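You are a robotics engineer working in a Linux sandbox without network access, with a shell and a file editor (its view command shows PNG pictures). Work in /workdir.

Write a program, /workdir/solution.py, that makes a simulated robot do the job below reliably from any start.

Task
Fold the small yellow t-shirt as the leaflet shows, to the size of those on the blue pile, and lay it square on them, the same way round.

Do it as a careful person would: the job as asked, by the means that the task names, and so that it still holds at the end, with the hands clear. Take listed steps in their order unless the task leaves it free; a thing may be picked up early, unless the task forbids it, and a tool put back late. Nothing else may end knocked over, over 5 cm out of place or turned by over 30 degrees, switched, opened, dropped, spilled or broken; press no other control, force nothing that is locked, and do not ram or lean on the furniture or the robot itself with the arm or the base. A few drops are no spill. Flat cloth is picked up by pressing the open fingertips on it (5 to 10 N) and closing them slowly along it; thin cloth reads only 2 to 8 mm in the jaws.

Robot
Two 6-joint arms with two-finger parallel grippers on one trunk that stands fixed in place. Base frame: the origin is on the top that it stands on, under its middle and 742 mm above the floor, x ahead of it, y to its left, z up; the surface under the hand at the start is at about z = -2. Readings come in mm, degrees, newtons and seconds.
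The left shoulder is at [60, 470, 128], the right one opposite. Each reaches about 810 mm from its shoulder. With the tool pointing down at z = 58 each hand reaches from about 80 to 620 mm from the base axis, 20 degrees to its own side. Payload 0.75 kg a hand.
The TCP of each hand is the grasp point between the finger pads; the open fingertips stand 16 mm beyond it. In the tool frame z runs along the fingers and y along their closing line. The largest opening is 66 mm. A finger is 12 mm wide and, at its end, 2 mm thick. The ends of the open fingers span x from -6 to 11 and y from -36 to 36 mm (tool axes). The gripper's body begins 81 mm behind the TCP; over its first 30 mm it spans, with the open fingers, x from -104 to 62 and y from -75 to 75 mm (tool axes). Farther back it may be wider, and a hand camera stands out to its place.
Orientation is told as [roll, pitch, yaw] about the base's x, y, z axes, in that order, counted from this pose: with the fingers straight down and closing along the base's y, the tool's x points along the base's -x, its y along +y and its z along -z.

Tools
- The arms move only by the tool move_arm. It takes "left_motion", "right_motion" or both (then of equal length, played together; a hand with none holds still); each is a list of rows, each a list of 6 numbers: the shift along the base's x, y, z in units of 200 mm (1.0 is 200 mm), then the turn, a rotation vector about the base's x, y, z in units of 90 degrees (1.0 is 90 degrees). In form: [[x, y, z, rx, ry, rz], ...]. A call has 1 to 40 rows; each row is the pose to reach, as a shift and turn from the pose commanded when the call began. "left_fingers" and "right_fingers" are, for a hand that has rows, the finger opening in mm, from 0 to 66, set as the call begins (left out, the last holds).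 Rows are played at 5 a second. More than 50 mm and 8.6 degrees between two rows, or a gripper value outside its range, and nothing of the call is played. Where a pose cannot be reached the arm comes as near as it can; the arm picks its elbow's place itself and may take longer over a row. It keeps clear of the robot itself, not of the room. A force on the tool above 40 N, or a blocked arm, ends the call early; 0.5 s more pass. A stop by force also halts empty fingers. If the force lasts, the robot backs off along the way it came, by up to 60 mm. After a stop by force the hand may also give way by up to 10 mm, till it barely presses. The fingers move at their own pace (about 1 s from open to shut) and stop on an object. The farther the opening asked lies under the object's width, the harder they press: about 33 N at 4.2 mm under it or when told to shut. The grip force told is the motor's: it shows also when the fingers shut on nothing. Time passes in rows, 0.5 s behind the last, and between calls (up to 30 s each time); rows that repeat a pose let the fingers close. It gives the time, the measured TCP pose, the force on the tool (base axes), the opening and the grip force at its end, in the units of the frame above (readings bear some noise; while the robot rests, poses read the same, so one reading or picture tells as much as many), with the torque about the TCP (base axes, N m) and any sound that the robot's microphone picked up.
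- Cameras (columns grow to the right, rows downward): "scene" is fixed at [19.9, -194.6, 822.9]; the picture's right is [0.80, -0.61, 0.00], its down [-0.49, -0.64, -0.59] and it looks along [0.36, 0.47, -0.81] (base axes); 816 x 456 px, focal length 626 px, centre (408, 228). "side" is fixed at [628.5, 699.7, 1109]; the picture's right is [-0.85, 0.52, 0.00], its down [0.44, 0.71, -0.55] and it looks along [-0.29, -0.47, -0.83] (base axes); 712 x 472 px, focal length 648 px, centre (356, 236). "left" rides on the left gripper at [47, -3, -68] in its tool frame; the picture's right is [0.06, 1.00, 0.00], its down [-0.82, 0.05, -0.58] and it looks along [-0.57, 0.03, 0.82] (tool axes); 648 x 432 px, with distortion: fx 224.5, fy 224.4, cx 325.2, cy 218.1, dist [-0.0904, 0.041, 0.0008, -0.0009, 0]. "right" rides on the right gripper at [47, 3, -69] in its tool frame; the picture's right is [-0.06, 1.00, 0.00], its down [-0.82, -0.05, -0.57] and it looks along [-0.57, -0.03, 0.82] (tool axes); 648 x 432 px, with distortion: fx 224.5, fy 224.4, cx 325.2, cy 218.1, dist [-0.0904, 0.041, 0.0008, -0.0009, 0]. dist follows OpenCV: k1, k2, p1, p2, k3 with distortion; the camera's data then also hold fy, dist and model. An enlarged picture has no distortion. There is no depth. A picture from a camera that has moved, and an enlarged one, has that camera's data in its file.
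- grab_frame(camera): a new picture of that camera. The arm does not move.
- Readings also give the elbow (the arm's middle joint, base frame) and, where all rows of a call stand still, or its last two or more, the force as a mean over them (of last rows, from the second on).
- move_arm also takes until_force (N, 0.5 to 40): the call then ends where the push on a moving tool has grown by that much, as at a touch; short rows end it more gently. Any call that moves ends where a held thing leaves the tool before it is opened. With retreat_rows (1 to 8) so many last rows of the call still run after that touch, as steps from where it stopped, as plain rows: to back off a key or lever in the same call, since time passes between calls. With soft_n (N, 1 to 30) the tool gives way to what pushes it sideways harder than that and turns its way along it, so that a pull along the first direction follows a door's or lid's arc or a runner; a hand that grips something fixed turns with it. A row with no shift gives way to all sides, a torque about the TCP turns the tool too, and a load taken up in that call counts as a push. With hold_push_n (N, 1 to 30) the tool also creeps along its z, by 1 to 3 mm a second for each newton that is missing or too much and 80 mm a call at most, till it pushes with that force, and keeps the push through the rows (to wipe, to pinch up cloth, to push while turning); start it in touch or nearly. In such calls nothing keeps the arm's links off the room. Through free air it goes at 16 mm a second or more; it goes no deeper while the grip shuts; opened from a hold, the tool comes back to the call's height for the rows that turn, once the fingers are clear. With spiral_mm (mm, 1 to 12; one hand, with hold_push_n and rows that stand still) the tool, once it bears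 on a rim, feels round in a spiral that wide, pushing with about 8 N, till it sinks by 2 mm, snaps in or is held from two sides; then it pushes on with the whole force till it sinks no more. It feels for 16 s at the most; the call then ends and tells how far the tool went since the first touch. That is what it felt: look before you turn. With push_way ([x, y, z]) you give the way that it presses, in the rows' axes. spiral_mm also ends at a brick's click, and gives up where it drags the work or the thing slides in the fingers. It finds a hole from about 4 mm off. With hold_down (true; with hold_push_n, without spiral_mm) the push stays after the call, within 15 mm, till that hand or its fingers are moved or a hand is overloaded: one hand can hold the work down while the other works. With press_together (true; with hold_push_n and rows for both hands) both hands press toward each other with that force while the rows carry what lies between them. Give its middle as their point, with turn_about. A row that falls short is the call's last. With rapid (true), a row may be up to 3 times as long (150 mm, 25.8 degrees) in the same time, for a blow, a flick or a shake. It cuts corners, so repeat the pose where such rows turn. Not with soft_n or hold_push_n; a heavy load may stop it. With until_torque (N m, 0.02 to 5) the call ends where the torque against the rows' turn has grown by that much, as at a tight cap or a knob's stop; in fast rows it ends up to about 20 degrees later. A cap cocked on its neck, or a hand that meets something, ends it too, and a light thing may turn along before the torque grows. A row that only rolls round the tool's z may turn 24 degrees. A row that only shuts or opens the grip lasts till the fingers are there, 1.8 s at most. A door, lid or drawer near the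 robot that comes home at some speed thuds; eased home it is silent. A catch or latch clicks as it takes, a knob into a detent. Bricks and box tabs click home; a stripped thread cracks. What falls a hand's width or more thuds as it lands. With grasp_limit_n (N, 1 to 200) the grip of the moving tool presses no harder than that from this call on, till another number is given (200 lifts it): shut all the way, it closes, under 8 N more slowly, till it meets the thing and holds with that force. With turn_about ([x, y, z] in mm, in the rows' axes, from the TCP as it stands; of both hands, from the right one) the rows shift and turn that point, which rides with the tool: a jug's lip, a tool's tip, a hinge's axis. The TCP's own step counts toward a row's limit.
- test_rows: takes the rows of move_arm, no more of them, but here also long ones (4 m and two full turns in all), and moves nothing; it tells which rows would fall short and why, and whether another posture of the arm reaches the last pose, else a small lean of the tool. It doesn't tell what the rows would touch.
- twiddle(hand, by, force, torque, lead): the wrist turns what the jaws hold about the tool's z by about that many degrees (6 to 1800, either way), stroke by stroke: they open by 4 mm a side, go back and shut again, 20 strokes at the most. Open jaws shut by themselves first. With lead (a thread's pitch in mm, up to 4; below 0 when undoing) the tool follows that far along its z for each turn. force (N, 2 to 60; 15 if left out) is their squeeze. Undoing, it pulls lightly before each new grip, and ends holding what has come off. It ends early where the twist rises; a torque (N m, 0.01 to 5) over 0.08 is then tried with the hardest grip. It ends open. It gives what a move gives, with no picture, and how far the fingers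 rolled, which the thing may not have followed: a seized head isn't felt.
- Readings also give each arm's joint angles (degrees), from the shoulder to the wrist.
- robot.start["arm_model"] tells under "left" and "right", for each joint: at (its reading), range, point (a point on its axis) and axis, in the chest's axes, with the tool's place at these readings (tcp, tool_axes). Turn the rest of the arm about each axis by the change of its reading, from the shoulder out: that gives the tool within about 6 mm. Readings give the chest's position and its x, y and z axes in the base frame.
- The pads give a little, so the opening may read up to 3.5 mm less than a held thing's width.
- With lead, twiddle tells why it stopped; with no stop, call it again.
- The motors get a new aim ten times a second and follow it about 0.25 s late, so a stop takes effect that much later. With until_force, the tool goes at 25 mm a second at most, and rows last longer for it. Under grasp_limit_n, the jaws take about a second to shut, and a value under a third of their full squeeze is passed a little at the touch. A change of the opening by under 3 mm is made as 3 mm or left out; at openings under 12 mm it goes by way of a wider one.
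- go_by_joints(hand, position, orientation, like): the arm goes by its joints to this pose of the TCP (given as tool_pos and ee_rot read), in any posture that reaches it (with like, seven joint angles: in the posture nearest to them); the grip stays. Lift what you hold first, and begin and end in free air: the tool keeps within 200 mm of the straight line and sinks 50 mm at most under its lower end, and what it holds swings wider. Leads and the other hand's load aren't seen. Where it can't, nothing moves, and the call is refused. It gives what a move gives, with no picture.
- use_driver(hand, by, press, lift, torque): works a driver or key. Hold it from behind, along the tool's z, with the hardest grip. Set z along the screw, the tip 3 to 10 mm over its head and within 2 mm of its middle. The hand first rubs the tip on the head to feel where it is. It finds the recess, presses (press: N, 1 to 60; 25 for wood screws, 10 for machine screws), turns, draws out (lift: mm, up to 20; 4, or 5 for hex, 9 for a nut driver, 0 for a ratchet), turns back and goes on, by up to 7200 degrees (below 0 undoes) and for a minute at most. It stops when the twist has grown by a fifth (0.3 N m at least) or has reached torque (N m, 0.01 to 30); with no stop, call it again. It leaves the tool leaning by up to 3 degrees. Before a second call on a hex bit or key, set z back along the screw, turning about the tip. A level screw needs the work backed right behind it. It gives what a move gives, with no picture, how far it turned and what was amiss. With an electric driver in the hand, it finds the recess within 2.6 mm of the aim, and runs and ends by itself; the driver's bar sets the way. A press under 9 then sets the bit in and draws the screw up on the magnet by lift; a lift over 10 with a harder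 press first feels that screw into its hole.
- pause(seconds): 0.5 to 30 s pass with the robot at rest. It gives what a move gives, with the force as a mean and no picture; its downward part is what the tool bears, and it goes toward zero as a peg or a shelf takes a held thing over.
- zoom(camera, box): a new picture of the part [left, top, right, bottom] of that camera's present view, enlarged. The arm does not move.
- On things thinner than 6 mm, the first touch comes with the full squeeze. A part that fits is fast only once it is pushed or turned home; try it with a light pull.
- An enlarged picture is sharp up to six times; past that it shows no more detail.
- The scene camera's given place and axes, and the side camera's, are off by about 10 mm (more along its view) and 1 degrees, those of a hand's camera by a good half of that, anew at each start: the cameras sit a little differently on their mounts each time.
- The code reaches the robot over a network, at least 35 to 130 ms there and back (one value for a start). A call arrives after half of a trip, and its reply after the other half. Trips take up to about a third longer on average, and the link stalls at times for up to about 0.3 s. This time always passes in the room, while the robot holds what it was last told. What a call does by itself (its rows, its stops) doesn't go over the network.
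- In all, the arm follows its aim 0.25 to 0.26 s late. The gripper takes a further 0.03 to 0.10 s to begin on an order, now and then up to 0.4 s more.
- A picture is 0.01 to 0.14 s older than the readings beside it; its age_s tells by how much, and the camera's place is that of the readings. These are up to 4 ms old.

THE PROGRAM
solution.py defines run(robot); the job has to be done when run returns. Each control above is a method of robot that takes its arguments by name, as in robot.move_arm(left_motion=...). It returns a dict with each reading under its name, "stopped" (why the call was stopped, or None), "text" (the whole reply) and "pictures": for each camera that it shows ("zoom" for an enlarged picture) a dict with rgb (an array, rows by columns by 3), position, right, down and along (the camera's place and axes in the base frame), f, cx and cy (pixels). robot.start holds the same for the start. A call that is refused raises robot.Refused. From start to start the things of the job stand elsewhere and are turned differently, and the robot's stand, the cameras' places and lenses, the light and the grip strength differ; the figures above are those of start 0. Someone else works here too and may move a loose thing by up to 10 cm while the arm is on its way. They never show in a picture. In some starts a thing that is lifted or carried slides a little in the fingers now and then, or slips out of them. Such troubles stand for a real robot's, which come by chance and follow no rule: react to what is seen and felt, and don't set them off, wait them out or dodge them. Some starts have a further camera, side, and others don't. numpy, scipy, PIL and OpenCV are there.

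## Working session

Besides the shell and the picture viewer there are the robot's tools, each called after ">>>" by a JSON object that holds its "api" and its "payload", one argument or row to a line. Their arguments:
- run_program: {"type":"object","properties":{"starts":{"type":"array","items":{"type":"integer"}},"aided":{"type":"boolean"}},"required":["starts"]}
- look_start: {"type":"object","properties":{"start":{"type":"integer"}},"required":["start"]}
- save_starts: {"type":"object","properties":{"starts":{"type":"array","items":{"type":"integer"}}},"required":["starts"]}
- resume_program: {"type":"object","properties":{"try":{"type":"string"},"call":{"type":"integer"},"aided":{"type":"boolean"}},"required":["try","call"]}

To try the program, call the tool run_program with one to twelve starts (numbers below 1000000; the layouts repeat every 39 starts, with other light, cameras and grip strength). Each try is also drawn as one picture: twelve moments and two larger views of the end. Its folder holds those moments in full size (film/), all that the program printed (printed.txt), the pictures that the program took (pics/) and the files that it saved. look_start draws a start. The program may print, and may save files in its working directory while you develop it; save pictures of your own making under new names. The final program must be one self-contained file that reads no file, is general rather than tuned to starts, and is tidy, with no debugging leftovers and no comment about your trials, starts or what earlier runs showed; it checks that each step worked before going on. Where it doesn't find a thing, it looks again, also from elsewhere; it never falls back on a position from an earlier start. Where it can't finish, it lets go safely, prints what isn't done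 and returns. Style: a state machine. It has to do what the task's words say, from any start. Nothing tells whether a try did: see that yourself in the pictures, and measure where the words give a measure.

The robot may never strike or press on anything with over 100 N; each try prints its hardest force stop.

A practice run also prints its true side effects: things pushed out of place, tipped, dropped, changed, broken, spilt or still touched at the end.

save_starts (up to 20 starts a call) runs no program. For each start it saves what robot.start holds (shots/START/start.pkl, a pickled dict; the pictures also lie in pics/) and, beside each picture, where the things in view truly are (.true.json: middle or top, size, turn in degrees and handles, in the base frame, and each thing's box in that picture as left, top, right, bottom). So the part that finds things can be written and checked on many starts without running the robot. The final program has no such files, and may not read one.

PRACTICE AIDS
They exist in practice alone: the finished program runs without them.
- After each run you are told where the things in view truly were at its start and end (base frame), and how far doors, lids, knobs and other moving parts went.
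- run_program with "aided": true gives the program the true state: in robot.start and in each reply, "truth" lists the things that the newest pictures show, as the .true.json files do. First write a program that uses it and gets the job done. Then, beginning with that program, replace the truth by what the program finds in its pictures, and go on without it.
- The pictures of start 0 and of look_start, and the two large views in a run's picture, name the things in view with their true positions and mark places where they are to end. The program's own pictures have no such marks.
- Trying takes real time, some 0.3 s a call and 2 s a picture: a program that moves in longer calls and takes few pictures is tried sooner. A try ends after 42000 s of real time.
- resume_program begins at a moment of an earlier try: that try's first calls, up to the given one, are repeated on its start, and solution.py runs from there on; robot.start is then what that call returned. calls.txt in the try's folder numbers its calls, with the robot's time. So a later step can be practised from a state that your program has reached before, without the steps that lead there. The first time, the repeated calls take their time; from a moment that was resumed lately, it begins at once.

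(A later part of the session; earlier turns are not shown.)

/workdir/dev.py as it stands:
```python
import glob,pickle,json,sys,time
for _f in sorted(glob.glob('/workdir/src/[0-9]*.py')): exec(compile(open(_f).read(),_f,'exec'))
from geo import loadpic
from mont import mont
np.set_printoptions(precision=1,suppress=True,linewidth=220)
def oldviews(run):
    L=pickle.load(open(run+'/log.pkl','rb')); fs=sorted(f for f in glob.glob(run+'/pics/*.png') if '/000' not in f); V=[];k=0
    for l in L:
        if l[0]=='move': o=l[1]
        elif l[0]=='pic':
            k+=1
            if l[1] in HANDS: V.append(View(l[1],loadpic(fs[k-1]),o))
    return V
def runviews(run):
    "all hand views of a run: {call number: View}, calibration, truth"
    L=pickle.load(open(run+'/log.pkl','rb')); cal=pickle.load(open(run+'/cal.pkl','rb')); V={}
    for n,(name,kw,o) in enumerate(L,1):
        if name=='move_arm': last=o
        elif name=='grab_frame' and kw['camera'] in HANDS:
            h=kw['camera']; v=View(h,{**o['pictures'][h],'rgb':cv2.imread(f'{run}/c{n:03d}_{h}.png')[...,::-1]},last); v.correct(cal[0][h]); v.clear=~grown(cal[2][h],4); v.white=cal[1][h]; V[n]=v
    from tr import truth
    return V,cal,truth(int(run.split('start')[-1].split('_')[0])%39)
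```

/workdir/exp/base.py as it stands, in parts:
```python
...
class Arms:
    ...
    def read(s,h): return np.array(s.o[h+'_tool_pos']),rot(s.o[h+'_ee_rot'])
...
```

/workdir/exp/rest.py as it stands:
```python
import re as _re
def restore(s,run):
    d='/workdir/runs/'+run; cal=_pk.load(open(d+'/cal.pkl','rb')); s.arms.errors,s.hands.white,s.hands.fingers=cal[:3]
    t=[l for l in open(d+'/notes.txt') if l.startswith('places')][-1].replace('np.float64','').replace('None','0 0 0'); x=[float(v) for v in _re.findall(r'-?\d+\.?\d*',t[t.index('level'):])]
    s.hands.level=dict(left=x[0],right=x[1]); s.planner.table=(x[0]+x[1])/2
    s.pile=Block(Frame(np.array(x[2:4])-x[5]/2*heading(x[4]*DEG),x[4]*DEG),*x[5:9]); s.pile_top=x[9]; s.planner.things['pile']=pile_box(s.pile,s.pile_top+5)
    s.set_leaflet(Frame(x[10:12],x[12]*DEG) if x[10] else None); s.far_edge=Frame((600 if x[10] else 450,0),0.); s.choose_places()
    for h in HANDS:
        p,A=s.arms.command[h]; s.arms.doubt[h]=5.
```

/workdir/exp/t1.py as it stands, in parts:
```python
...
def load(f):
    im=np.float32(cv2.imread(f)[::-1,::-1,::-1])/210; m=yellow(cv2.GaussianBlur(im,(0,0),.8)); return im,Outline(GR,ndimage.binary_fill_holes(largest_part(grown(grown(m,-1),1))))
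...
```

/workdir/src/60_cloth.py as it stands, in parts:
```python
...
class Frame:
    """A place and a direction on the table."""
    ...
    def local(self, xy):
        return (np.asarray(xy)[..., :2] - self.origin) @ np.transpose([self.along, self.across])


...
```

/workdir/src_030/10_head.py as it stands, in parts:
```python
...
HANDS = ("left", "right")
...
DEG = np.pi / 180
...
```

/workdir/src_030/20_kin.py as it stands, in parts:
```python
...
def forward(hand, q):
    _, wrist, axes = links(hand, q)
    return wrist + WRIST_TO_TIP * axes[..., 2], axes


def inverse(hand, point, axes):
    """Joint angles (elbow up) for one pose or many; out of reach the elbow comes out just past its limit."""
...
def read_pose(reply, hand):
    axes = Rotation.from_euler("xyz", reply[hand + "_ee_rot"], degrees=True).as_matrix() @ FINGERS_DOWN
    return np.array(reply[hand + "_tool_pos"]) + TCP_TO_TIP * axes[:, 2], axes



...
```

View /workdir/v/a.png

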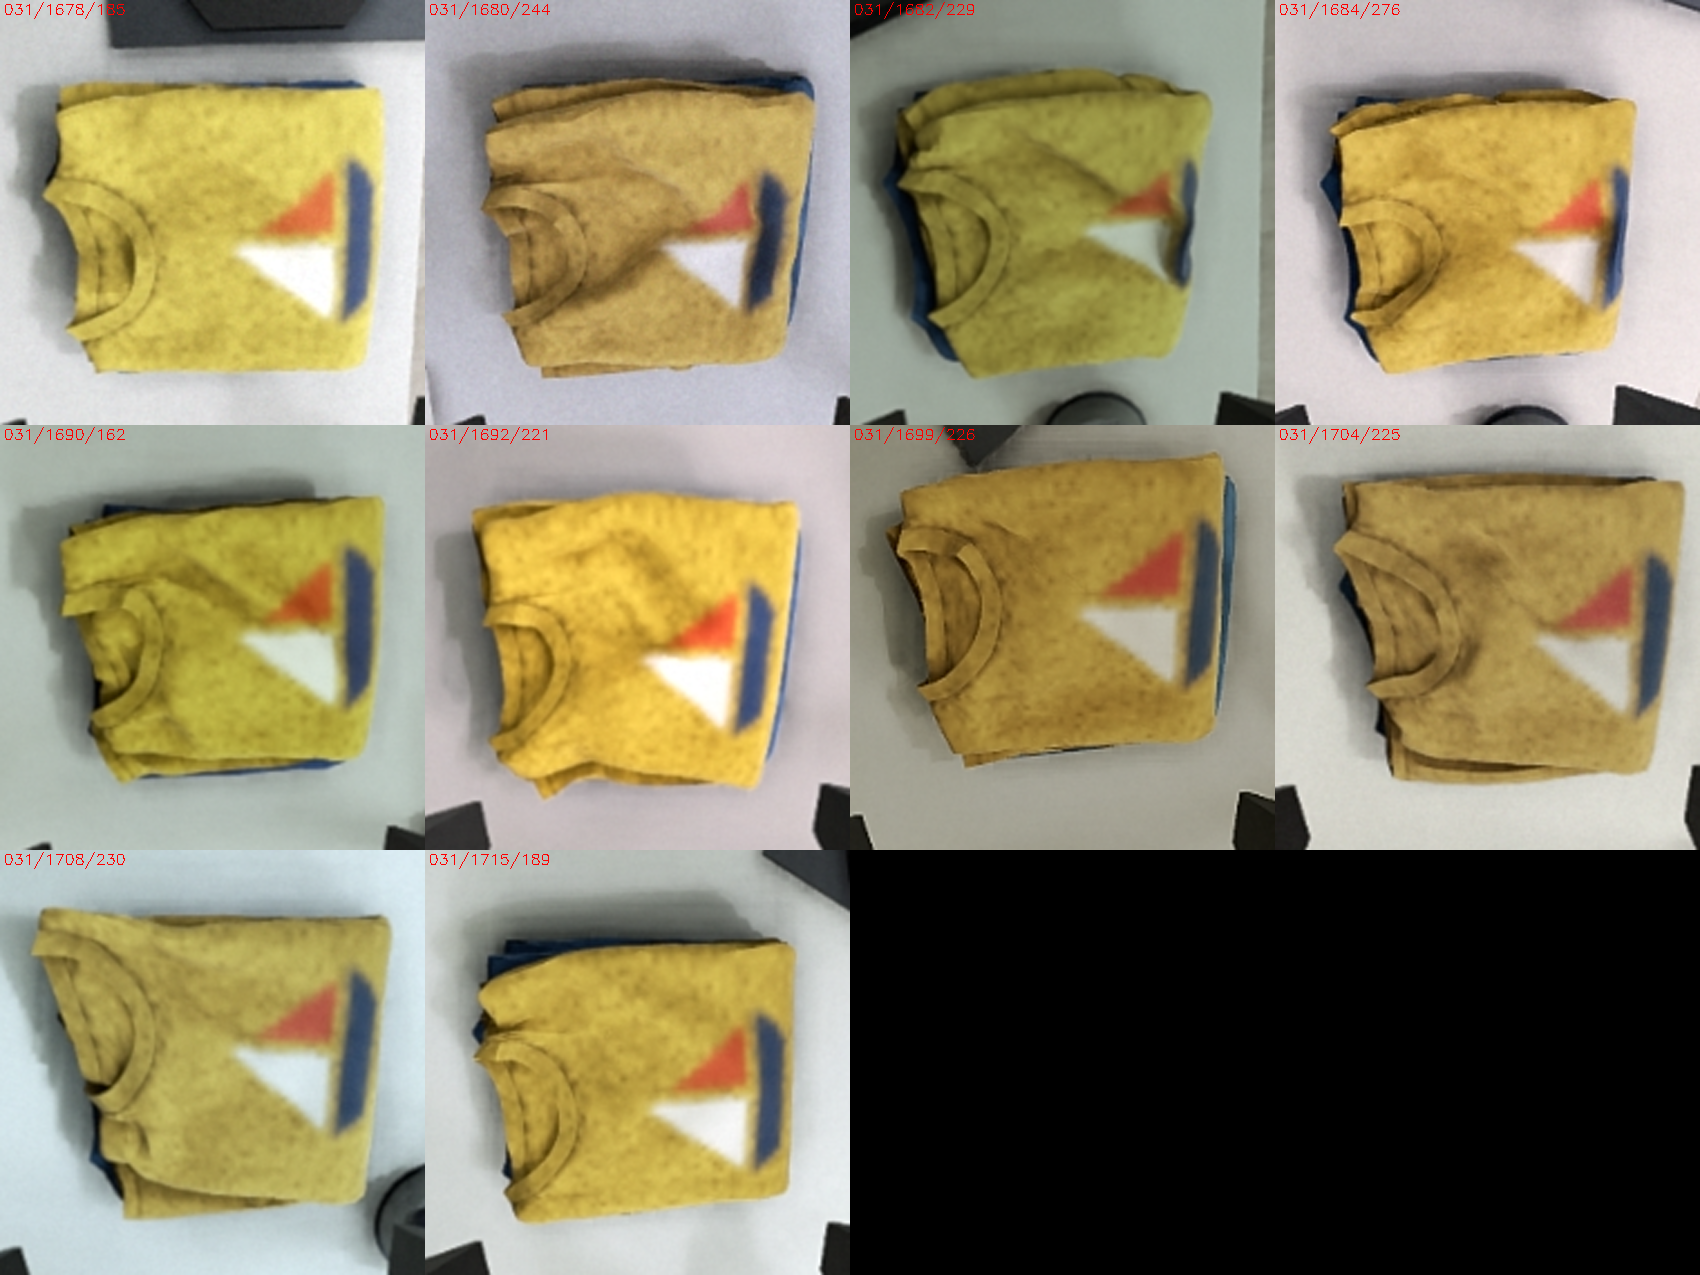

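```bash
cd /workdir; cat exp/off.py | head -60; cat > /tmp/land.py <<'E'
exec(open('/workdir/exp/off.py').read())
import re
np.set_printoptions(precision=0,suppress=True,linewidth=220)
rows=[]
for run in sys.argv[1:]:
  for d in sorted(glob.glob(f'runs/{run}_*')):
    if not os.path.exists(d+'/cal.pkl'): continue
    L=pickle.load(open(d+'/log.pkl','rb')); e=pickle.load(open(d+'/cal.pkl','rb'))[0]; n=0; a=None
    for l in open(d+'/notes.txt'):
        if l[0]=='#': n=int(l.split()[0][1:])
        if l.startswith('BLOCK packet') and 'carry' in l: a=n; pk=l
        if l.startswith('TROUBLE'): a=None
        if l.startswith('BLOCK laid') and a:
            b=None
            for nm,kw,o in L[:n]:
                for t in o.get('truth') or []:
                    if 'blue' in t['name'] and t['centre'][2]>17: b=t
                    if 'yellow' in t['name']: y=t
            F=Frame(b['centre'][:2],np.radians(b['yaw']+90)); top=b['foot_top_z'][1]
            P=[]
            for nm,kw,o in L[a:n]:
                if nm=='move_arm' and all(o[h+'_gripper_width']<25 for h in HANDS): P.append([forward(h,inverse(h,*read_pose(o,h))+e[h][:6]) for h in HANDS]); w=[o[h+'_gripper_width'] for h in HANDS]
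            T=np.array([[np.r_[F.local(p+16*A[:,2]),(p+16*A[:,2])[2]-top] for p,A in q] for q in P])
            hi=np.where(T[:,:,2].mean(1)>150)[0][-1]
            v=[float(x) for x in re.findall(r'-?\d+\.?\d*',l)]; pv=[float(x) for x in re.findall(r'-?\d+\.?\d*',pk)]
            rows.append((int(d[14:])%39,'%s/%s/%d L%2d pile %s %4d len %3d laid %3d %3d %4.1f %d %d h%d | high %s end %s w %s'%(run,d[14:],n,int(d[14:])%39,F.origin,F.angle/DEG,pv[3],v[0],v[1],v[2],v[3],v[4],y['top_z']-top,T[hi].ravel(),T[-1].ravel(),np.array(w)))); a=None
for r in sorted(rows): print(r[1])
E
python3 /tmp/land.py 026 027 028 031
```

```text
exec(open('/workdir/dev.py').read())
import pickle as _pk,glob,os
note=print
exec(open('/workdir/exp/par.py').read()); exec(open('/workdir/exp/rest.py').read())
class RB:
    start=_pk.load(open('/workdir/shots/0/start.pkl','rb')); Refused=KeyError
def job(run,s):
    j=Par(RB); restore(j,f'{run}_start{s}'); j.dir=f'/workdir/runs/{run}_start{s}'; return j
_V={}
class _J: leaflet=None
def see(j,n):
    t,im=_pk.load(open(f'{j.dir}/o{n:03d}.pkl','rb')); im=np.float32(im)
    if j.dir not in _V: _V.clear(); _V[j.dir]=runviews(j.dir)[0]
    V=_V[j.dir]; vs=[V[k] for k in (n-1,n) if k in V]+[V[k] for k in (n-4,n-3) if n-4 in V and n-3 in V]
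    m=Job.shirt_in(_J,vs,3)[0]; j.sight=Sight(Outline(MAP,m),im,[]); j.truth=t; return j.sight.cloth
def verbose(j):
    P=j.planner; op=P.plan; og=P.gaps; G=[]
    P.gaps=lambda *a:(G.append(og(*a)),G[-1])[1]
    def plan(ways,*a):
        G.clear()
        try: r=op(ways,*a); print('  ok',round(r[1],2),G and G[0].round()); return r
        except NoWay as e: print('  NOWAY',e,G and G[0].round(),{h:w[0].point.round() for h,w in ways.items()}); j.ways=ways; raise
    P.plan=plan
class Done(Exception): pass
def stop(*a,**k): raise Done()Traceback (most recent call last):
  File "/tmp/land.py", line 24, in <module>
    hi=np.where(T[:,:,2].mean(1)>150)[0][-1]
       ~~~~~~~~~~~~~~~~~~~~~~~~~~~~~~~~~^^^^
IndexError: index -1 is out of bounds for axis 0 with size 0
```

```bash
cd /workdir; sed -i 's/hi=np.where(T\[:,:,2\].mean(1)>150)\[0\]\[-1\]/hi=np.r_[0,np.where(T[:,:,2].mean(1)>150)[0]][-1]/' /tmp/land.py; python3 /tmp/land.py 026 027 028 031; cat src/70_hands.py
```

```text
026/1521/594 L 0 pile [ 251. -131.]   -2 len 231 laid   4   0 -1.2 207 195 h54 | high [-137.  326.  -48. -136.  214.  -50.] end [ 35.  61.  23.  41. -52.  23.] w [16. 16.]
031/1678/178 L 1 pile [ 107. -246.]    4 len 227 laid   0   4 -2.8 216 177 h40 | high [ 73. 448. -47.  35. 340. -51.] end [ 50.  48.  21.  60. -66.  20.] w [16. 16.]
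026/1523/379 L 2 pile [217. 214.]  169 len 228 laid   2  -9  1.5 212 183 h45 | high [-143.  -55.  155. -139.   65.  151.] end [ 52. -63.  15.  52.  52.  21.] w [16. 16.]
026/1524/206 L 3 pile [ 317. -132.]   13 len 221 laid   0 -10  3.5 214 177 h39 | high [-142.   70.  143. -145.  -46.  168.] end [ 46.  65.  23.  56. -51.  25.] w [16. 16.]
031/1680/208 L 3 pile [ 318. -132.]   13 len 233 laid   5   4 -1.5 204 192 h45 | high [-114.  385.  -51. -136.  277.  -52.] end [ 49.  62.  25.  44. -51.  21.] w [16. 16.]
028/1604/181 L 5 pile [  -6. -202.]  -13 len 234 laid  15  -3  3.4 207 180 h46 | high [ 94. 263. -48. 112. 175. -52.] end [ 57.  43.  21.  40. -79.  20.] w [16. 16.]
031/1682/200 L 5 pile [  -5. -203.]  -13 len 234 laid  28   1  3.4 204 201 h45 | high [ 60. 406. -49.  53. 316. -44.] end [ 53.  52.  10.  66. -71.   9.] w [16. 16.]
026/1528/252 L 7 pile [  89. -189.]   13 len 222 laid   5  -2  2.5 201 191 h49 | high [128. 382. -51. 111. 270. -50.] end [ 46.  59.  16.  50. -52.  18.] w [16. 16.]
027/1567/213 L 7 pile [  89. -189.]   13 len 222 laid  14 -15  7.2 200 187 h45 | high [-144.   69.  142. -152.  -46.  161.] end [ 44.  62.  17.  56. -50.  19.] w [16. 16.]
027/1567/498 L 7 pile [  90. -187.]   14 len 233 laid  -1   1  0.2 220 192 h39 | high [145. 376. -50. 126. 265. -51.] end [ 38.  59.  18.  38. -52.  19.] w [14. 16.]
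031/1684/240 L 7 pile [  89. -189.]   13 len 232 laid   9 -15  6.8 193 182 h49 | high [133. 403. -52.  97. 296. -48.] end [ 29.  65.  20.  44. -46.  18.] w [16. 16.]
026/1529/201 L 8 pile [ 280. -120.]   16 len 229 laid   4   3  0.4 212 186 h35 | high [-129.   75.  145. -134.  -40.  164.] end [ 59.  65.  19.  61. -51.  22.] w [16. 16.]
026/1530/356 L 9 pile [193. 184.]  204 len 219 laid   3  -4 -0.6 208 186 h41 | high [-73. 304. -45. -15. 395. -49.] end [ 39. -63.  19.  45.  49.  21.] w [16. 16.]
026/1530/498 L 9 pile [193. 184.]  204 len 216 laid   0  -7  2.1 211 183 h44 | high [-51. 300. -46.   8. 402. -49.] end [ 38. -66.  20.  47.  50.  19.] w [16. 16.]
027/1569/211 L 9 pile [193. 184.]  204 len 219 laid  -2  -9  2.3 218 175 h40 | high [-141.  -60.  154. -131.   58.  150.] end [ 52. -58.  20.  57.  53.  21.] w [16. 16.]
031/1690/154 L13 pile [ 250. -193.]   -2 len 234 laid   1  -6  1.8 213 172 h38 | high [-144.  273.  -48. -112.  158.  -51.] end [ 55.  51.  20.  36. -62.  22.] w [16. 16.]
027/1574/221 L14 pile [ 159. -246.]  -17 len 230 laid   3 -19  4.1 210 177 h44 | high [-112.  290.  -50.  -84.  179.  -51.] end [ 56.  47.  23.  53. -65.  17.] w [16. 16.]
028/1614/195 L15 pile [ 268. -182.]  -29 len 241 laid  -4 -15  5.6 201 186 h57 | high [-296.  292.  -47. -251.  191.  -50.] end [ 42.  44.  21.  36. -61.  16.] w [16. 16.]
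028/1614/680 L15 pile [ 268. -182.]  -29 len 243 laid   7 -10  4.9 205 174 h75 | high [-286.  309.  -49. -248.  205.  -48.] end [ 38.  44.  22.  32. -58.  15.] w [16. 16.]
031/1692/213 L15 pile [ 268. -182.]  -29 len 230 laid   2  -2  1.7 213 193 h45 | high [-314.  274.  -50. -260.  173.  -48.] end [ 65.  58.  23.  51. -50.  18.] w [16. 16.]
028/1615/209 L16 pile [154. 226.]  152 len 225 laid  -2 -14  5.5 217 192 h41 | high [-145.  -32.  156. -143.   75.  149.] end [ 62. -49.  13.  66.  61.  21.] w [16. 16.]
028/1618/155 L19 pile [ 240. -256.]   -3 len 238 laid   0  -5 -1.3 204 165 h57 | high [-104.  475.  -53. -127.  358.  -53.] end [ 31.  32.  25.  33. -71.  19.] w [16. 17.]
028/1618/352 L19 pile [ 242. -259.]   -5 len 238 laid   6   0 -0.2 199 178 h58 | high [-108.  488.  -53. -140.  378.  -52.] end [ 39.  36.  19.  40. -69.  20.] w [16. 16.]
028/1620/183 L21 pile [ 263. -245.]   -9 len 232 laid   3 -10  7.3 217 166 h43 | high [-144.   69.  141. -146.  -42.  163.] end [ 59.  55.  21.  51. -54.  19.] w [16. 16.]
028/1620/549 L21 pile [ 264. -247.]  -11 len 228 laid  -3  36 -12.3 226 155 h63 | high [-188.  412.  -47. -202.  297.  -51.] end [ 41.  41.  22.  56. -66.  19.] w [16. 16.]
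031/1699/216 L22 pile [ 173. -243.]  -31 len 228 laid   8  -6  2.0 211 179 h39 | high [-139.   59.  149. -137.  -56.  155.] end [ 61.  48.  25.  60. -65.  20.] w [16. 16.]
027/1585/201 L25 pile [  68. -225.]   20 len 232 laid  -1  -9  4.3 215 187 h49 | high [215. 362. -47. 161. 273. -50.] end [ 48.  62.  16.  55. -54.  16.] w [16. 16.]
026/1548/208 L27 pile [ 270. -179.]   10 len 232 laid   4 -10  5.1 211 187 h40 | high [ -69.  404.  -49. -113.  299.  -51.] end [ 32.  64.  21.  54. -48.  19.] w [14. 16.]
031/1704/208 L27 pile [ 270. -179.]   10 len 222 laid   2   5 -2.2 209 189 h42 | high [-144.   60.  139. -152.  -56.  163.] end [ 43.  43.  21.  43. -65.  22.] w [16. 16.]
027/1588/463 L28 pile [  92. -214.]   -4 len 232 laid  15   2 -1.2 206 196 h51 | high [ 13. 420. -56.  23. 307. -54.] end [ 49.  61.   8.  46. -59.   5.] w [16. 16.]
028/1627/215 L28 pile [  92. -214.]   -4 len 241 laid  15   3  1.5 192 184 h49 | high [ 48. 408. -47.  19. 306. -45.] end [ 26.  61.  19.  44. -55.  19.] w [16. 15.]
028/1627/424 L28 pile [  93. -214.]   -4 len 236 laid  10  -8  5.3 206 189 h45 | high [ 32. 434. -48.  15. 326. -47.] end [ 43.  56.  19.  40. -58.  17.] w [16. 16.]
026/1550/444 L29 pile [143. 184.]  177 len 229 laid   9 -10  3.0 211 187 h41 | high [-295.  197.  -52. -284.  306.  -49.] end [ 56. -57.  16.  59.  58.  17.] w [16. 16.]
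026/1552/450 L31 pile [ 171. -151.]   -6 len 217 laid  13  -6  2.5 205 189 h47 | high [-78. 370. -47. -72. 261. -47.] end [ 46.  58.  16.  42. -60.  17.] w [16. 16.]
028/1630/244 L31 pile [ 171. -151.]   -6 len 225 laid   7  -7  3.9 204 190 h40 | high [-143.   74.  148. -150.  -39.  160.] end [ 52.  58.  20.  58. -57.  20.] w [16. 16.]
031/1708/222 L31 pile [ 171. -151.]   -6 len 232 laid   4   3 -1.8 215 185 h42 | high [-82. 363. -48. -74. 253. -48.] end [ 36.  37.  19.  40. -73.  19.] w [16. 16.]
027/1592/276 L32 pile [ 107. -200.]   -9 len 224 laid   6  -6  2.9 211 190 h39 | high [-135.   66.  149. -142.  -51.  151.] end [ 60.  58.  23.  58. -56.  18.] w [16. 16.]
028/1632/195 L33 pile [  45. -247.]   10 len 226 laid   2  -5  1.3 208 184 h38 | high [-149.   71.  153. -153.  -45.  154.] end [ 53.  61.  16.  48. -55.  16.] w [16. 16.]
026/1555/343 L34 pile [255. 143.]  182 len 222 laid  -1  -9  3.7 217 196 h42 | high [-118.  196.  -49. -114.  309.  -46.] end [ 45. -56.  19.  45.  57.  22.] w [16. 16.]
027/1594/166 L34 pile [256. 143.]  182 len 227 laid   0  -8  2.5 215 188 h45 | high [-144.  203.  -48. -138.  315.  -48.] end [ 44. -54.  20.  44.  57.  21.] w [16. 16.]
028/1633/174 L34 pile [255. 143.]  182 len 239 laid   7  84 -28.6 257 163 h57 | high [-102.  203.  -53.  -85.  317.  -50.] end [ 44. -63.  20.  45.  57.  26.] w [16. 16.]
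028/1633/618 L34 pile [255. 143.]  182 len 237 laid  14 112 -41.7 269 155 h60 | high [-124.  204.  -53.  -88.  307.  -48.] end [ 49. -54.  21.  43.  57.  23.] w [16. 16.]
027/1595/226 L35 pile [ 222. -237.]  -24 len 235 laid   2   0 -1.9 224 174 h59 | high [-238.  353.  -49. -202.  242.  -55.] end [ 48.  41.  25.  35. -66.  18.] w [16. 16.]
027/1595/488 L35 pile [ 222. -238.]  -24 len 233 laid   2  -4 -0.9 214 170 h38 | high [-211.  246.  -48. -145.  151.  -53.] end [ 60.  52.  25.  43. -60.  18.] w [16. 16.]
028/1634/187 L35 pile [ 222. -237.]  -24 len 229 laid   8 -10  6.4 206 179 h36 | high [-144.   70.  142. -144.  -41.  166.] end [ 56.  64.  21.  62. -53.  16.] w [16. 16.]
028/1635/180 L36 pile [ 197. -262.]   -3 len 241 laid   0 -19  6.9 219 186 h43 | high [-54. 305. -49. -56. 194. -51.] end [ 49.  52.  21.  31. -59.  19.] w [15. 16.]
027/1597/150 L37 pile [272. 250.]  168 len 232 laid  12 -14  7.5 214 178 h37 | high [-139.  -42.  156. -144.   70.  161.] end [ 52. -50.  15.  49.  55.  26.] w [14. 14.]
031/1715/181 L38 pile [ 190. -200.]   27 len 230 laid   0  -4  1.2 214 169 h38 | high [-132.   72.  141. -142.  -41.  160.] end [ 49.  60.  20.  57. -53.  22.] w [16. 16.]

# ---------------------------------------------------------------- what the hands can do

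# The way of a hand that lets a fold go: share of the opening along the jaws, way onward, and rise.
UNCURLING = [(0.25, 0, 2), (0.5, 0, 4), (0.5, 3, 6), (0.5, 20, 22), (0.5, 25, 55)]


def parked(hand):
    return inverse(hand, np.array([280, SIDE[hand] * 420, 260.0]), tool_axes(-SIDE[hand] * 0.3))


def looking(hand, target, distance, yaw):
    """Joints with which the hand's camera has the target in the middle of its clear view."""
    for lean in sorted(np.arange(-30, 60, 3) * DEG, key=abs):
        axes = tool_axes(yaw, lean, azimuth(hand, target))
        q = inverse(hand, target - axes @ ([47, 0, -84] + distance * np.array([-0.14, 0, 0.99])), axes)
        if joint_room(q) > 0.08:
            return q
    raise NoWay("the camera cannot be brought there")


def give(hand, point):
    """How far the soft arm has to aim beyond a surface to press on it with about 8 N."""
    return norm(point[:2] - SHOULDER[hand][:2]) / 48


def between(first, last, count):
    return np.linspace(first, last, count + 1)[1:]


class Hands:
    """Travels, looks, pinches cloth, carries it and lets it go."""

    def __init__(self, robot):
        self.arms, self.planner = Arms(robot), Planner()
        self.holding, self.level, self.fingers, self.white = set(), {}, {}, {}

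    def joints(self):
        return {hand: self.arms.joints(hand) for hand in HANDS}

    def tips(self, hand):
        return self.arms.pose(hand)[0]

    def ridge(self, hand):
        """The bearing of the ridge of cloth between the jaws."""
        return bearing(self.arms.aim(hand)[1][:, 1]) - np.pi / 2

    def go(self, paths, fingers=None, **options):
        """Plays joint paths; returns whether they ended at the force asked for."""
        fault = self.arms.play(paths, fingers, **options)
        if fault and ("until_force" not in options or "left the tool" in fault or "reach" in fault):
            raise Trouble(fault)
        for hand in self.holding:
            if self.arms.opening(hand) < 0.5:
                raise Trouble("the %s hand holds nothing" % hand)
        return bool(fault)

    def nudge(self, shifts, fingers=None, **options):
        return self.go({hand: [shifted(hand, self.arms.joints(hand), shift)]
                        for hand, shift in shifts.items()}, fingers, **options)

    def travel(self, ways, fingers=None):
        """Takes empty hands through free air to the first joints of their ways, and on along these."""
        start = self.joints()
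        paths = self.planner.free_way(start, {**start, **{hand: way[0] for hand, way in ways.items()}})
        self.go({hand: [*paths[hand][1:], *way[1:]] for hand, way in ways.items()}, fingers, step=90)
        for hand in ways:
            self.arms.hangs_free(hand)

    def plan_on(self, ways):
        now = self.joints()
        return self.planner.plan(ways, now, {hand: now[hand] for hand in HANDS if hand not in ways})[0]

    def plan_anew(self, ways, opening):
        return self.planner.plan(ways, {}, {hand: parked(hand) for hand in HANDS if hand not in ways}, opening)

    def view(self, hand):
        view = self.arms.view(hand)
        view.clear, view.white = ~grown(self.fingers[hand], 4), self.white[hand]
        return view

    def hover(self, postures, opening):
        """Brings hands above these postures, parks an idle one, and gives what each lags by."""
        ways = {hand: [parked(hand)] * 2 for hand in HANDS if hand not in self.holding}
        ways.update({hand: [shifted(hand, q, height * UP) for height in (80, 35)] for hand, q in postures.items()})
        self.travel(ways, dict.fromkeys(postures, opening))
        return {hand: (forward(hand, q)[0] - self.tips(hand)) * [1, 1, 0] for hand, q in postures.items()}

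    def press(self, postures, opening):
        """Sets the open fingertips down at these postures till they press with 5 N or a little more."""
        lag = self.hover(postures, opening)
        depth = {hand: give(hand, self.tips(hand)) for hand in postures}
        self.go({hand: [shifted(hand, q, lag[hand] + z * UP) for z in (18, 9, 4, 5 - depth[hand])]
                 for hand, q in postures.items()})
        for _ in range(16):
            light = [hand for hand in postures if self.arms.force(hand)[2] < 5]
            if not light:
                return
            self.nudge({hand: -0.4 * depth[hand] * UP for hand in light})
        raise Trouble("the fingers feel nothing under them")

    def pinch(self, paths, opening, inward):
        """Pinches up cloth at the beginning of the paths, or farther inward; gives the rest of the paths."""
        empty = list(paths)
        for deeper in (0, 11, 24):
            self.press({hand: shifted(hand, paths[hand][0], at_height(deeper * inward[hand], 0.0))
                        for hand in empty}, opening)
            if self.arms.play({hand: [self.arms.joints(hand)] for hand in empty}, 0, hold_push_n=5):
                self.nudge(dict.fromkeys(empty, 0), 0)
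            else:
                for hand in empty:
                    self.arms.pressed(hand, give(hand, self.tips(hand)))
            self.holding |= {hand for hand in empty if self.arms.opening(hand) >= 0.7}
            empty = [hand for hand in empty if hand not in self.holding]
            if not empty:
                return {hand: path[1:] for hand, path in paths.items()}
            self.nudge(dict.fromkeys(empty, 45 * UP))
        self.nudge(dict.fromkeys(paths, 15 * UP))
        self.let_go(paths)
        raise Trouble("the pinch caught nothing")

    def drag(self, paths, opening):
        """Presses the fingertips on the cloth and keeps them pressed along the paths."""
        self.press({hand: path[0] for hand, path in paths.items()}, opening)
        beyond = {hand: self.arms.aim(hand)[0] - forward(hand, path[0])[0] for hand, path in paths.items()}
        self.go({hand: [shifted(hand, q, beyond[hand]) for q in path[1:]] for hand, path in paths.items()},
                step=14, hold_push_n=2)
        for hand in paths:
            self.arms.pressed(hand, 0.6 * give(hand, self.tips(hand)))
        self.nudge(dict.fromkeys(paths, 70 * UP))

    def eased_apart(self, postures, points):
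        """Both hands' joints near these postures, with the fingertips at the points and room between the arms."""
        first = np.concatenate([shifted(hand, q, point - forward(hand, q)[0]) for hand, q, point in zip(HANDS, postures, points)])
        low, high = np.tile(JOINT_LOW, 2), np.tile(JOINT_HIGH, 2)

        def misfit(x):
            arms = list(zip(HANDS, x.reshape(2, 6)))
            gap = min(gap_between(*(body(hand, q - as_read * self.arms.errors[hand][:6], 10) for hand, q in arms))
                      for as_read in (False, True))
            room = np.array([self.planner.clearance(hand, body(hand, q, 10)) for hand, q in arms])
            return np.r_[np.ravel([forward(hand, q)[0] for hand, q in arms]) - np.ravel(points), 25 * (x - first),
                         0.5 * max(0, 18 - gap), np.maximum(0, 5 - room)]

        return least_squares(misfit, np.clip(first, low, high), bounds=(low, high), max_nfev=12).x.reshape(2, 6)

    def settle(self, goals, rounds=2):
        """Makes up for what the soft arms have fallen short of these places by."""
        for _ in range(rounds):
            misses = {hand: (goal - self.tips(hand)) * [1, 1, 0.6] for hand, goal in goals.items()}
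            misses = {hand: miss for hand, miss in misses.items() if norm(miss) > 8 / rounds}
            if misses:
                self.nudge(misses)

    def let_go(self, hands, opening=30.0):
        self.holding -= set(hands)
        self.nudge(dict.fromkeys(hands, 0), opening)
        self.go({hand: [shifted(hand, self.arms.joints(hand), rise * UP - 6 * self.arms.aim(hand)[1][:, 2])
                        for rise in (15, 60)] for hand in hands})

    def jaws_toward(self, hand, way):
        jaws = self.arms.aim(hand)[1][:, 1]
        return np.sign(jaws[:2] @ way) * jaws

    def keep_one_finger(self, hands, opening, way):
        """Changes the opening and moves that way by half as much, so that one finger stays where it presses."""
        change = max(abs(opening - self.arms.opening(hand)) for hand in hands)
        self.go({hand: [shifted(hand, self.arms.joints(hand), share * change / 2 * self.jaws_toward(hand, way))
                        for share in between(0.25, 1, round(change / 20))] for hand in hands}, opening)

    def let_uncurl(self, hands, opening, away):
        """Opens with one finger going up and the other away, so that the doubled edge can spring straight."""
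        self.holding -= set(hands)
        self.nudge(dict.fromkeys(hands, 0), 16)
        paths, widths = {}, {}
        for hand in hands:
            now, jaws = self.arms.joints(hand), self.jaws_toward(hand, away)
            wanted = min(6, self.planner.clearance(hand, body(hand, now, 32)) - 1)
            for widths[hand], room in ((opening, 1), (32, 1), (32, 0.5), (32, 0.25), (32, 0)):
                paths[hand] = [shifted(hand, now, at_height(room * (part * jaws[:2] + on * away), part * abs(jaws[2]) + rise))
                               for part, on, rise in np.multiply(UNCURLING, [widths[hand], 1, 1])]
                if self.planner.clearance(hand, body(hand, np.array(paths[hand]), widths[hand])).min() > wanted:
                    break
        if self.arms.play(paths, widths):
            self.nudge(dict.fromkeys(hands, 50 * UP))

    def middle(self):
        return (self.tips("left") + self.tips("right"))[:2] / 2

    def gap(self):
        return norm((self.tips("left") - self.tips("right"))[:2])

    def draw_apart(self, postures):
        """Goes toward these postures till the cloth between the hands is taut."""
        for _ in range(3):
            if not self.go({hand: [q] for hand, q in postures.items()}, step=12, until_force=5.5):
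                return
            apart = unit(self.tips("left") - self.tips("right"))
            self.nudge({hand: SIDE[hand] * 6 * apart for hand in HANDS})
            if (self.arms.force("right") - self.arms.force("left")) @ apart > 9:
                return
```

```bash
cd /workdir; cat src/65_room.py; cat exp/rest.py; head -30 runs/031_start1682/notes.txt | cut -c1-200; cat exp/par.py
```

```text
# ---------------------------------------------------------------- the other things on the table

MAP = Grid((-180, -520), (600, 560), 1.5)
CARD_LEAN, CARD_HALF_WIDTH, CARD_HEIGHT = 28 * DEG, 210.0, 265.0


def middle_of_drawings(views, frame, table):
    """Where along the leaflet's foot its row of yellow drawings has its middle."""
    across, up = np.meshgrid(np.arange(-550, 550, 2.0), np.arange(160, 260, 2.0))
    face = at_height(frame.place(np.stack([up * np.sin(CARD_LEAN), across], -1)), table + up * np.cos(CARD_LEAN))
    yellow, seen = 0, 0
    for view in views:
        image, clear = view.colours_at(face)
        yellow, seen = yellow + (is_yellow(image) & clear), seen + clear
    drawn = across[0, (yellow > 0.5 * seen + 0.6).sum(0) > 2]
    return (drawn[0] + drawn[-1]) / 2 if len(drawn) and abs(np.ptp(drawn) - 378) < 35 else np.inf


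def find_leaflet(views, points, table):
    """The frame at the middle of the leaflet's foot, pointing to its back, from points on its print."""
    height = points[:, 2] - table
    points = points[(height > 12) & (height < CARD_HEIGHT) & (points[:, 0] > 250) & (norm(points) < 900)]
    setback, high = (points[:, 2] - table) * np.tan(CARD_LEAN), points[:, 2] > table + 60
    if high.sum() < 30:
        return None
    votes = []
    for angle in np.arange(-50, 50) * DEG:
        feet = np.sort((points[:, :2] @ heading(angle) - setback)[high])
        counts = np.searchsorted(feet, feet + 12) - np.arange(len(feet))
        votes.append((counts.max(), angle, feet[counts.argmax()] + 6))
    _, angle, foot = max(votes)
    frame = Frame(foot * heading(angle), angle)
    u, v = frame.local(points).T
    middle = middle_of_drawings(views, frame, table) - 10
    on_card = (abs(u - setback) < 10) & (abs(v - middle) < CARD_HALF_WIDTH)
    if on_card.sum() < 50 or np.ptp(points[on_card, 2]) < 80:
        return None
    slope, shift = np.polyfit(v[on_card], (u - setback)[on_card], 1)
    return Frame(frame.place((shift + slope * middle, middle)), angle - slope)


def leaflet_box(frame, table):
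    axes = spin(2, frame.angle) @ spin(1, CARD_LEAN)
    return Box(at_height(frame.origin, table) + axes @ [60, 0, 150], axes, (60, CARD_HALF_WIDTH + 10, 155))


def find_pile(views, z, before=None):
    """The pile's top as a block, from views that have the whole of it between them."""
    blue, seen = 0, 0
    for view in views:
        image, clear = view.colours(MAP, z)
        blue, seen = blue + (is_blue(image) & clear), seen + clear
    mask = ndimage.binary_fill_holes(largest_part(grown(grown(grown(blue > 0.7 * seen, 2), -5), 3)))
    if not 25000 < mask.sum() * MAP.cell ** 2 < 70000:
        return None
    outline = Outline(MAP, mask)
    corners = cv2.boxPoints(cv2.minAreaRect(np.float32(outline.rim)))
    frame = Frame(corners.mean(0), bearing(max(np.diff(corners, axis=0), key=norm)))
    if before:
        return fit_block(outline, frame.angle + np.pi * (frame.along @ before.frame.along < 0))
    u, v = frame.local(outline.points).T
    shade = np.log(mosaic(views, MAP, z)[..., 2] + 0.02)
    lines = abs(cv2.GaussianBlur(shade, (0, 0), 1.5) - cv2.GaussianBlur(shade, (0, 0), 4))[mask]

    def collar_signs(depth):
        """The collar's end has sloping shoulders, and the collar's seams show near it."""
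        return np.log(lines[(depth > 18) & (depth < 60) & (abs(v) < 50)].mean()) - 2 * np.log((depth < 16).sum())

    turned = collar_signs(u - u.min()) > collar_signs(u.max() - u)
    return fit_block(outline, frame.angle + np.pi * turned)


def with_rim(pile):
    """The pile with the rounded rim that lies around its top."""
    return pile._replace(frame=Frame(pile.frame.place((-2.5, 0)), pile.frame.angle), length=pile.length + 5, width=pile.width + 5)


def height_of(block, points):
    """The height of a folded thing's top, from the points in space that lie on it."""
    u, v = block.frame.local(points).T
    on_top = (u > 15) & (u < block.length - 25) & (abs(v) < block.width / 2 - 15) & (abs(points[:, 2] - 50) < 50)
    return np.median(points[on_top, 2]) if on_top.sum() >= 5 else None


def pile_under(view, pile, z):
    """Where the pile has got to under the shirt, from what still shows of its rim."""
    image, clear = view.colours(MAP, z)
    shirt = convex(largest_part(grown(is_yellow(image) & clear, -1)))
    rim = Outline(MAP, largest_part(grown(grown(shirt | is_blue(image) & clear, 3), -3))).rim[::3]
    shows = Outline(MAP, shirt).depth(rim) < -5

    def moved(x):
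        return Frame(Frame(middle_of(pile) + x[:2], pile.frame.angle + x[2] / 100).place((-pile.length / 2, 0)),
                     pile.frame.angle + x[2] / 100)

    def misfit(x):
        u, v = moved(x).local(rim).T
        depth = np.minimum.reduce([u, pile.width / 2 - abs(v), pile.length - 0.35 * abs(abs(v) - 48) - u])
        return np.r_[np.where(shows, depth, np.maximum(depth, 0)), np.tile(x / 8, 200)]

    return pile._replace(frame=moved(least_squares(misfit, np.zeros(3), loss="soft_l1", f_scale=3).x))


def find_collar(image, block):
    """How far from a folded shirt's middle the dark arcs of its collar lie."""
    shade = np.log(image[..., 0] + 0.02)
    dark = np.clip(cv2.GaussianBlur(shade, (0, 0), 3) - cv2.GaussianBlur(shade, (0, 0), 0.8), -0.04, 0.04) / 0.04
    dark *= grown(is_yellow(image), -2)
    tried = np.array(list(itertools.product(range(-14, 15, 2), range(-44, 45, 2), range(36, 57, 5), range(42, 59, 4))))
    arc = heading(np.linspace(115, 245, 21) * DEG).T
    plainness = np.mean([MAP.sample(dark, block.frame.place(tried[:, None, :2] + (block.length, 0)
                                                            + (tried[:, None, 2:] - band) * arc))
                         for band in (0, 11)], (0, 2))
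    return tried[plainness.argmax(), 1]


def rumples(image, block):
    """How strong the shadows are at a folded shirt's collar end, most of all on the chest below the collar."""
    from_end = block.length - block.frame.local(MAP.xy)[..., 0]
    end = grown(ndimage.binary_fill_holes(largest_part(is_yellow(image))), -3) & (from_end < 95)
    shade = np.log(image[..., 0] + 0.02) * end
    fine, coarse = (cv2.GaussianBlur(shade, (0, 0), blur) / (cv2.GaussianBlur(np.float32(end), (0, 0), blur) + 1e-6)
                    for blur in (1.3, 4.5))
    return sum((fine - coarse)[part].std() for part in (end, end & (from_end > 48)))


def convex(mask):
    if not mask.any():
        raise Trouble("the shirt is not found")
    return MAP.fill(cv2.convexHull(np.float32(MAP.xy[mask]))[:, 0])


def pile_box(pile, top):
    return Box(at_height(middle_of(pile), top - 50), spin(2, pile.frame.angle), (pile.length / 2 + 3, pile.width / 2 + 5, 50))


def find_far_edge(views, table):
    """The frame, pointing outward, on the straight line ahead across which the colour changes most."""
    grid = Grid((200, -420), (680, 420), 3.0)
    image = mosaic(views, grid, table)
    bare = ~grown(is_yellow(image) | is_blue(image) | (image.sum(-1) < 0.1), 4)
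    xy, colours, steps = grid.xy[bare], np.log(image[bare] + 0.02), []
    colours += 3 * (colours - colours.mean(1, keepdims=True))
    for angle in np.arange(-25, 26) * DEG:
        strips = np.clip((xy @ heading(angle) - 340) / 3, 0, 90).astype(int)
        means = np.array([np.bincount(strips, channel, 91) for channel in colours.T]) / (np.bincount(strips, None, 91) + 1)
        step = norm((means[:, 5:-1] - means[:, 1:-5]).T)
        steps.append((step.max(), angle, 350 + 3 * step.argmax()))
    _, angle, distance = max(steps)
    return Frame(distance * heading(angle), angle)

import re as _re
def restore(s,run):
    d='/workdir/runs/'+run; cal=_pk.load(open(d+'/cal.pkl','rb')); s.arms.errors,s.hands.white,s.hands.fingers=cal[:3]
    t=[l for l in open(d+'/notes.txt') if l.startswith('places')][-1].replace('np.float64','').replace('None','0 0 0'); x=[float(v) for v in _re.findall(r'-?\d+\.?\d*',t[t.index('level'):])]
    s.hands.level=dict(left=x[0],right=x[1]); s.planner.table=(x[0]+x[1])/2
    s.pile=Block(Frame(np.array(x[2:4])-x[5]/2*heading(x[4]*DEG),x[4]*DEG),*x[5:9]); s.pile_top=x[9]; s.planner.things['pile']=pile_box(s.pile,s.pile_top+5)
    s.set_leaflet(Frame(x[10:12],x[12]*DEG) if x[10] else None); s.far_edge=Frame((600 if x[10] else 450,0),0.); s.choose_places()
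    for h in HANDS:
        p,A=s.arms.command[h]; s.arms.doubt[h]=5.
#1 1.6s/1 rows 4 l:[235 244 375] F[ 0.5  0.2 -1.9] w66.0/0 r:[ 238 -240  382] F[1.6 2.9 2.7] w66.0/0 
#2 pic left
#3 pic right
#4 3.1s/4 rows 4 l:[292 227 326] F[ 2.9 -2.6  2.2] w66.0/0 r:[ 293 -226  332] F[3.3 1.3 2.1] w66.0/0 
#5 pic left
#6 pic right
#7 5.4s/7 rows 8 l:[188 231 329] F[ 2.4 -1.8  1.7] w66.0/0 r:[ 188 -232  337] F[1.9 2.7 1.9] w66.0/0 
#8 pic left
#9 pic right
#10 6.8s/10 rows 3 l:[218 171 285] F[-0.4  0.   1.8] w66.0/0 r:[ 220 -174  295] F[-0.6  0.   1. ] w66.0/0 
#11 pic left
#12 pic right
#13 8.7s/13 rows 6 l:[200 202 301] F[-0.4  3.6 -2.3] w66.0/0 r:[ 199 -202  306] F[-0.8 -2.2 -1.8] w66.0/0 
#14 pic left
#15 pic right
#16 10.8s/16 rows 6 l:[170 188 279] F[ 1.2 -1.8  1.4] w66.0/0 r:[ 171 -188  285] F[-0.1  3.3  2.4] w66.0/0 
#17 pic left
#18 pic right
#19 12.3s/19 rows 4 l:[198 188 202] F[-0.1 -2.2  1.3] w66.0/0 r:[ 201 -192  204] F[0.5 2.6 0.8] w66.0/0 
#20 pic left
#21 pic right
#22 13.7s/21 rows 3 l:[227 190 302] F[-0.8  2.8 -2.6] w66.0/0 r:[ 226 -194  306] F[-1.8 -2.1 -2.4] w66.0/0 
#23 pic left
#24 pic right
#25 21.6s/57 rows 4 l:[279 424 269] F[ 2.3 -0.1  1.8] w66.0/0 r:[  -7 -200  343] F[-1.5  2.8  2.8] w66.0/0 
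#26 pic right
NOTE pile [  -9 -199  -13] [  -6 -202  -12] [ -10 -217  -15] [218 179   5   5]
#27 24.2s/61 rows 7 l:[275 212  42] F[ 0.7 -0.8  1. ] w30.0/0 r:[ 258 -186   46] F[1.  0.4 0.3] w30.0/0 
#28 25.6s/62 rows 4 l:[276 213   1] F[ 0.7 -0.4  1. ] w30.0/0 r:[ 262 -183    3] F[-0.3  0.9  2.1] w30.0/0 
#29 26.4s/63 rows 1 l:[277 213  -3] F[ 0.6 -0.1  3.3] w30.0/0 r:[ 262 -182    0] F[0.3 0.3 1.4] w30.0/0 


class Par(Job):
    STEREO=False
    def snap(s):
        note('  tools',*[(np.int_(100*s.arms.pose(h)[1][:,2]),np.int_(100*s.arms.pose(h)[1][:,1])) for h in HANDS]); note('  on pile',[np.int_([*s.pile.frame.local(s.hands.tips(h)),s.hands.tips(h)[2]-s.pile_top]) for h in HANDS])
    def blk(s,name,b,ref=None,*more):
        note('BLOCK',name,np.int_(b.frame.origin if ref is None else ref.local(b.frame.origin)),round(wrap(b.frame.angle-(ref.angle if ref else 0))/DEG,1),np.int_(b[1:]),*more)
    def profile(s,name,frame,us):
        u,v=frame.local(s.sight.cloth.rim).T
        note('NOTE',name,*[np.int_([f(v[abs(u-x)<6],initial=0) for x in us]) for f in (np.max,np.min)],np.int_([u.min(),u.max()]),'neck',s.neck(frame))
    def find_folded(s):
        try: return Job.find_folded(s)
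        finally: s.profile('side %s'%np.int_(s.folded),s.hem,(10,60,130,200,270,330,380))
    def make_way(s,*a):
        f=s.hem; r=Job.make_way(s,*a); g=s.hem
        if r: note('NOTE slide',np.int_(f.origin),round(f.angle/DEG),'to',np.int_(g.origin),round(g.angle/DEG))
        return r
    def check_packet(s):
        n=Job.check_packet(s); s.blk('packet',s.packet,None,n.__name__); return n
    def look_at_pile(s):
        Job.look_at_pile(s); note('NOTE pile',*s.blue(),np.int_(s.pile[1:]))
    def blue(s):
        return np.int_([*middle_of(s.pile),s.pile.frame.angle/DEG]),*[np.int_([*t['centre'][:2],t['yaw']+90]) for t in sorted(getattr(s.robot,'truth',[]),key=lambda t:-t['centre'][2]) if 'blue' in t['name']]
    def check_pile(s):
        try: n=Job.check_pile(s)
        finally: s.show(s.sight.image)
        s.blk('laid',s.packet,s.pile.frame,'collar',find_collar(s.sight.image,s.packet),*s.blue(),[round(t['top_z']-s.pile_top) for t in s.robot.truth if 'yellow' in t['name']],n.__name__)
        if s.STEREO and n in(s.finish,s.take_off): s.stereo()
        return n
    def check_edges(s):
        s.lastv=[]; n=Job.check_edges(s)
        note('BLOCK edges',[(round(sticking_out(Outline(MAP,s.shirt_in([v],s.pile_top+15)[0]),s.packet,k)),v.hand[0],int(s.pile.frame.local(v.position)[1])) for v,k in zip(s.lastv,(1,-1))],'rumple %.3f'%rumples(s.sight.image,s.packet),n.__name__); return n
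    lastv=[]
    def view_of_pile(s,*a):
        s.lastv.append(Job.view_of_pile(s,*a)); return s.lastv[-1]
    def stereo(s):
        m=at_height(middle_of(s.pile),s.pile_top+20); h='left' if m[1]>0 else 'right'; k=0
        g=s.sight.views[0].hand
        with contextlib.suppress(Trouble):
            for d in (at_height(-45*s.pile.frame.along,-110.),at_height(90*s.pile.frame.along,0.)):
                q=shifted(g,s.arms.joints(g),d)
                if s.planner.clearance(g,body(g,q,OPEN))>12: s.hands.go({g:[q]}); s.hands.view(g); note('  stereo near')
        for hand,lean,to,yaw in [(OTHER[h],55,0,180)]:
            az=azimuth(hand,m); A=tool_axes(az+yaw*DEG,lean*DEG,az+to*DEG)
            for A in (A,A@spin(2,np.pi)):
                q=inverse(hand,m-A@([47,0,-84]+270*np.array([-0.14,0,0.99])),A)
                if joint_room(q)>0.03 and s.planner.clearance(hand,body(hand,q,OPEN))>15:
                    with contextlib.suppress(Trouble):
                        s.hands.travel({hand:[q],OTHER[hand]:[parked(OTHER[hand])]},OPEN); s.hands.view(hand); note('  stereo',hand,lean); break
```

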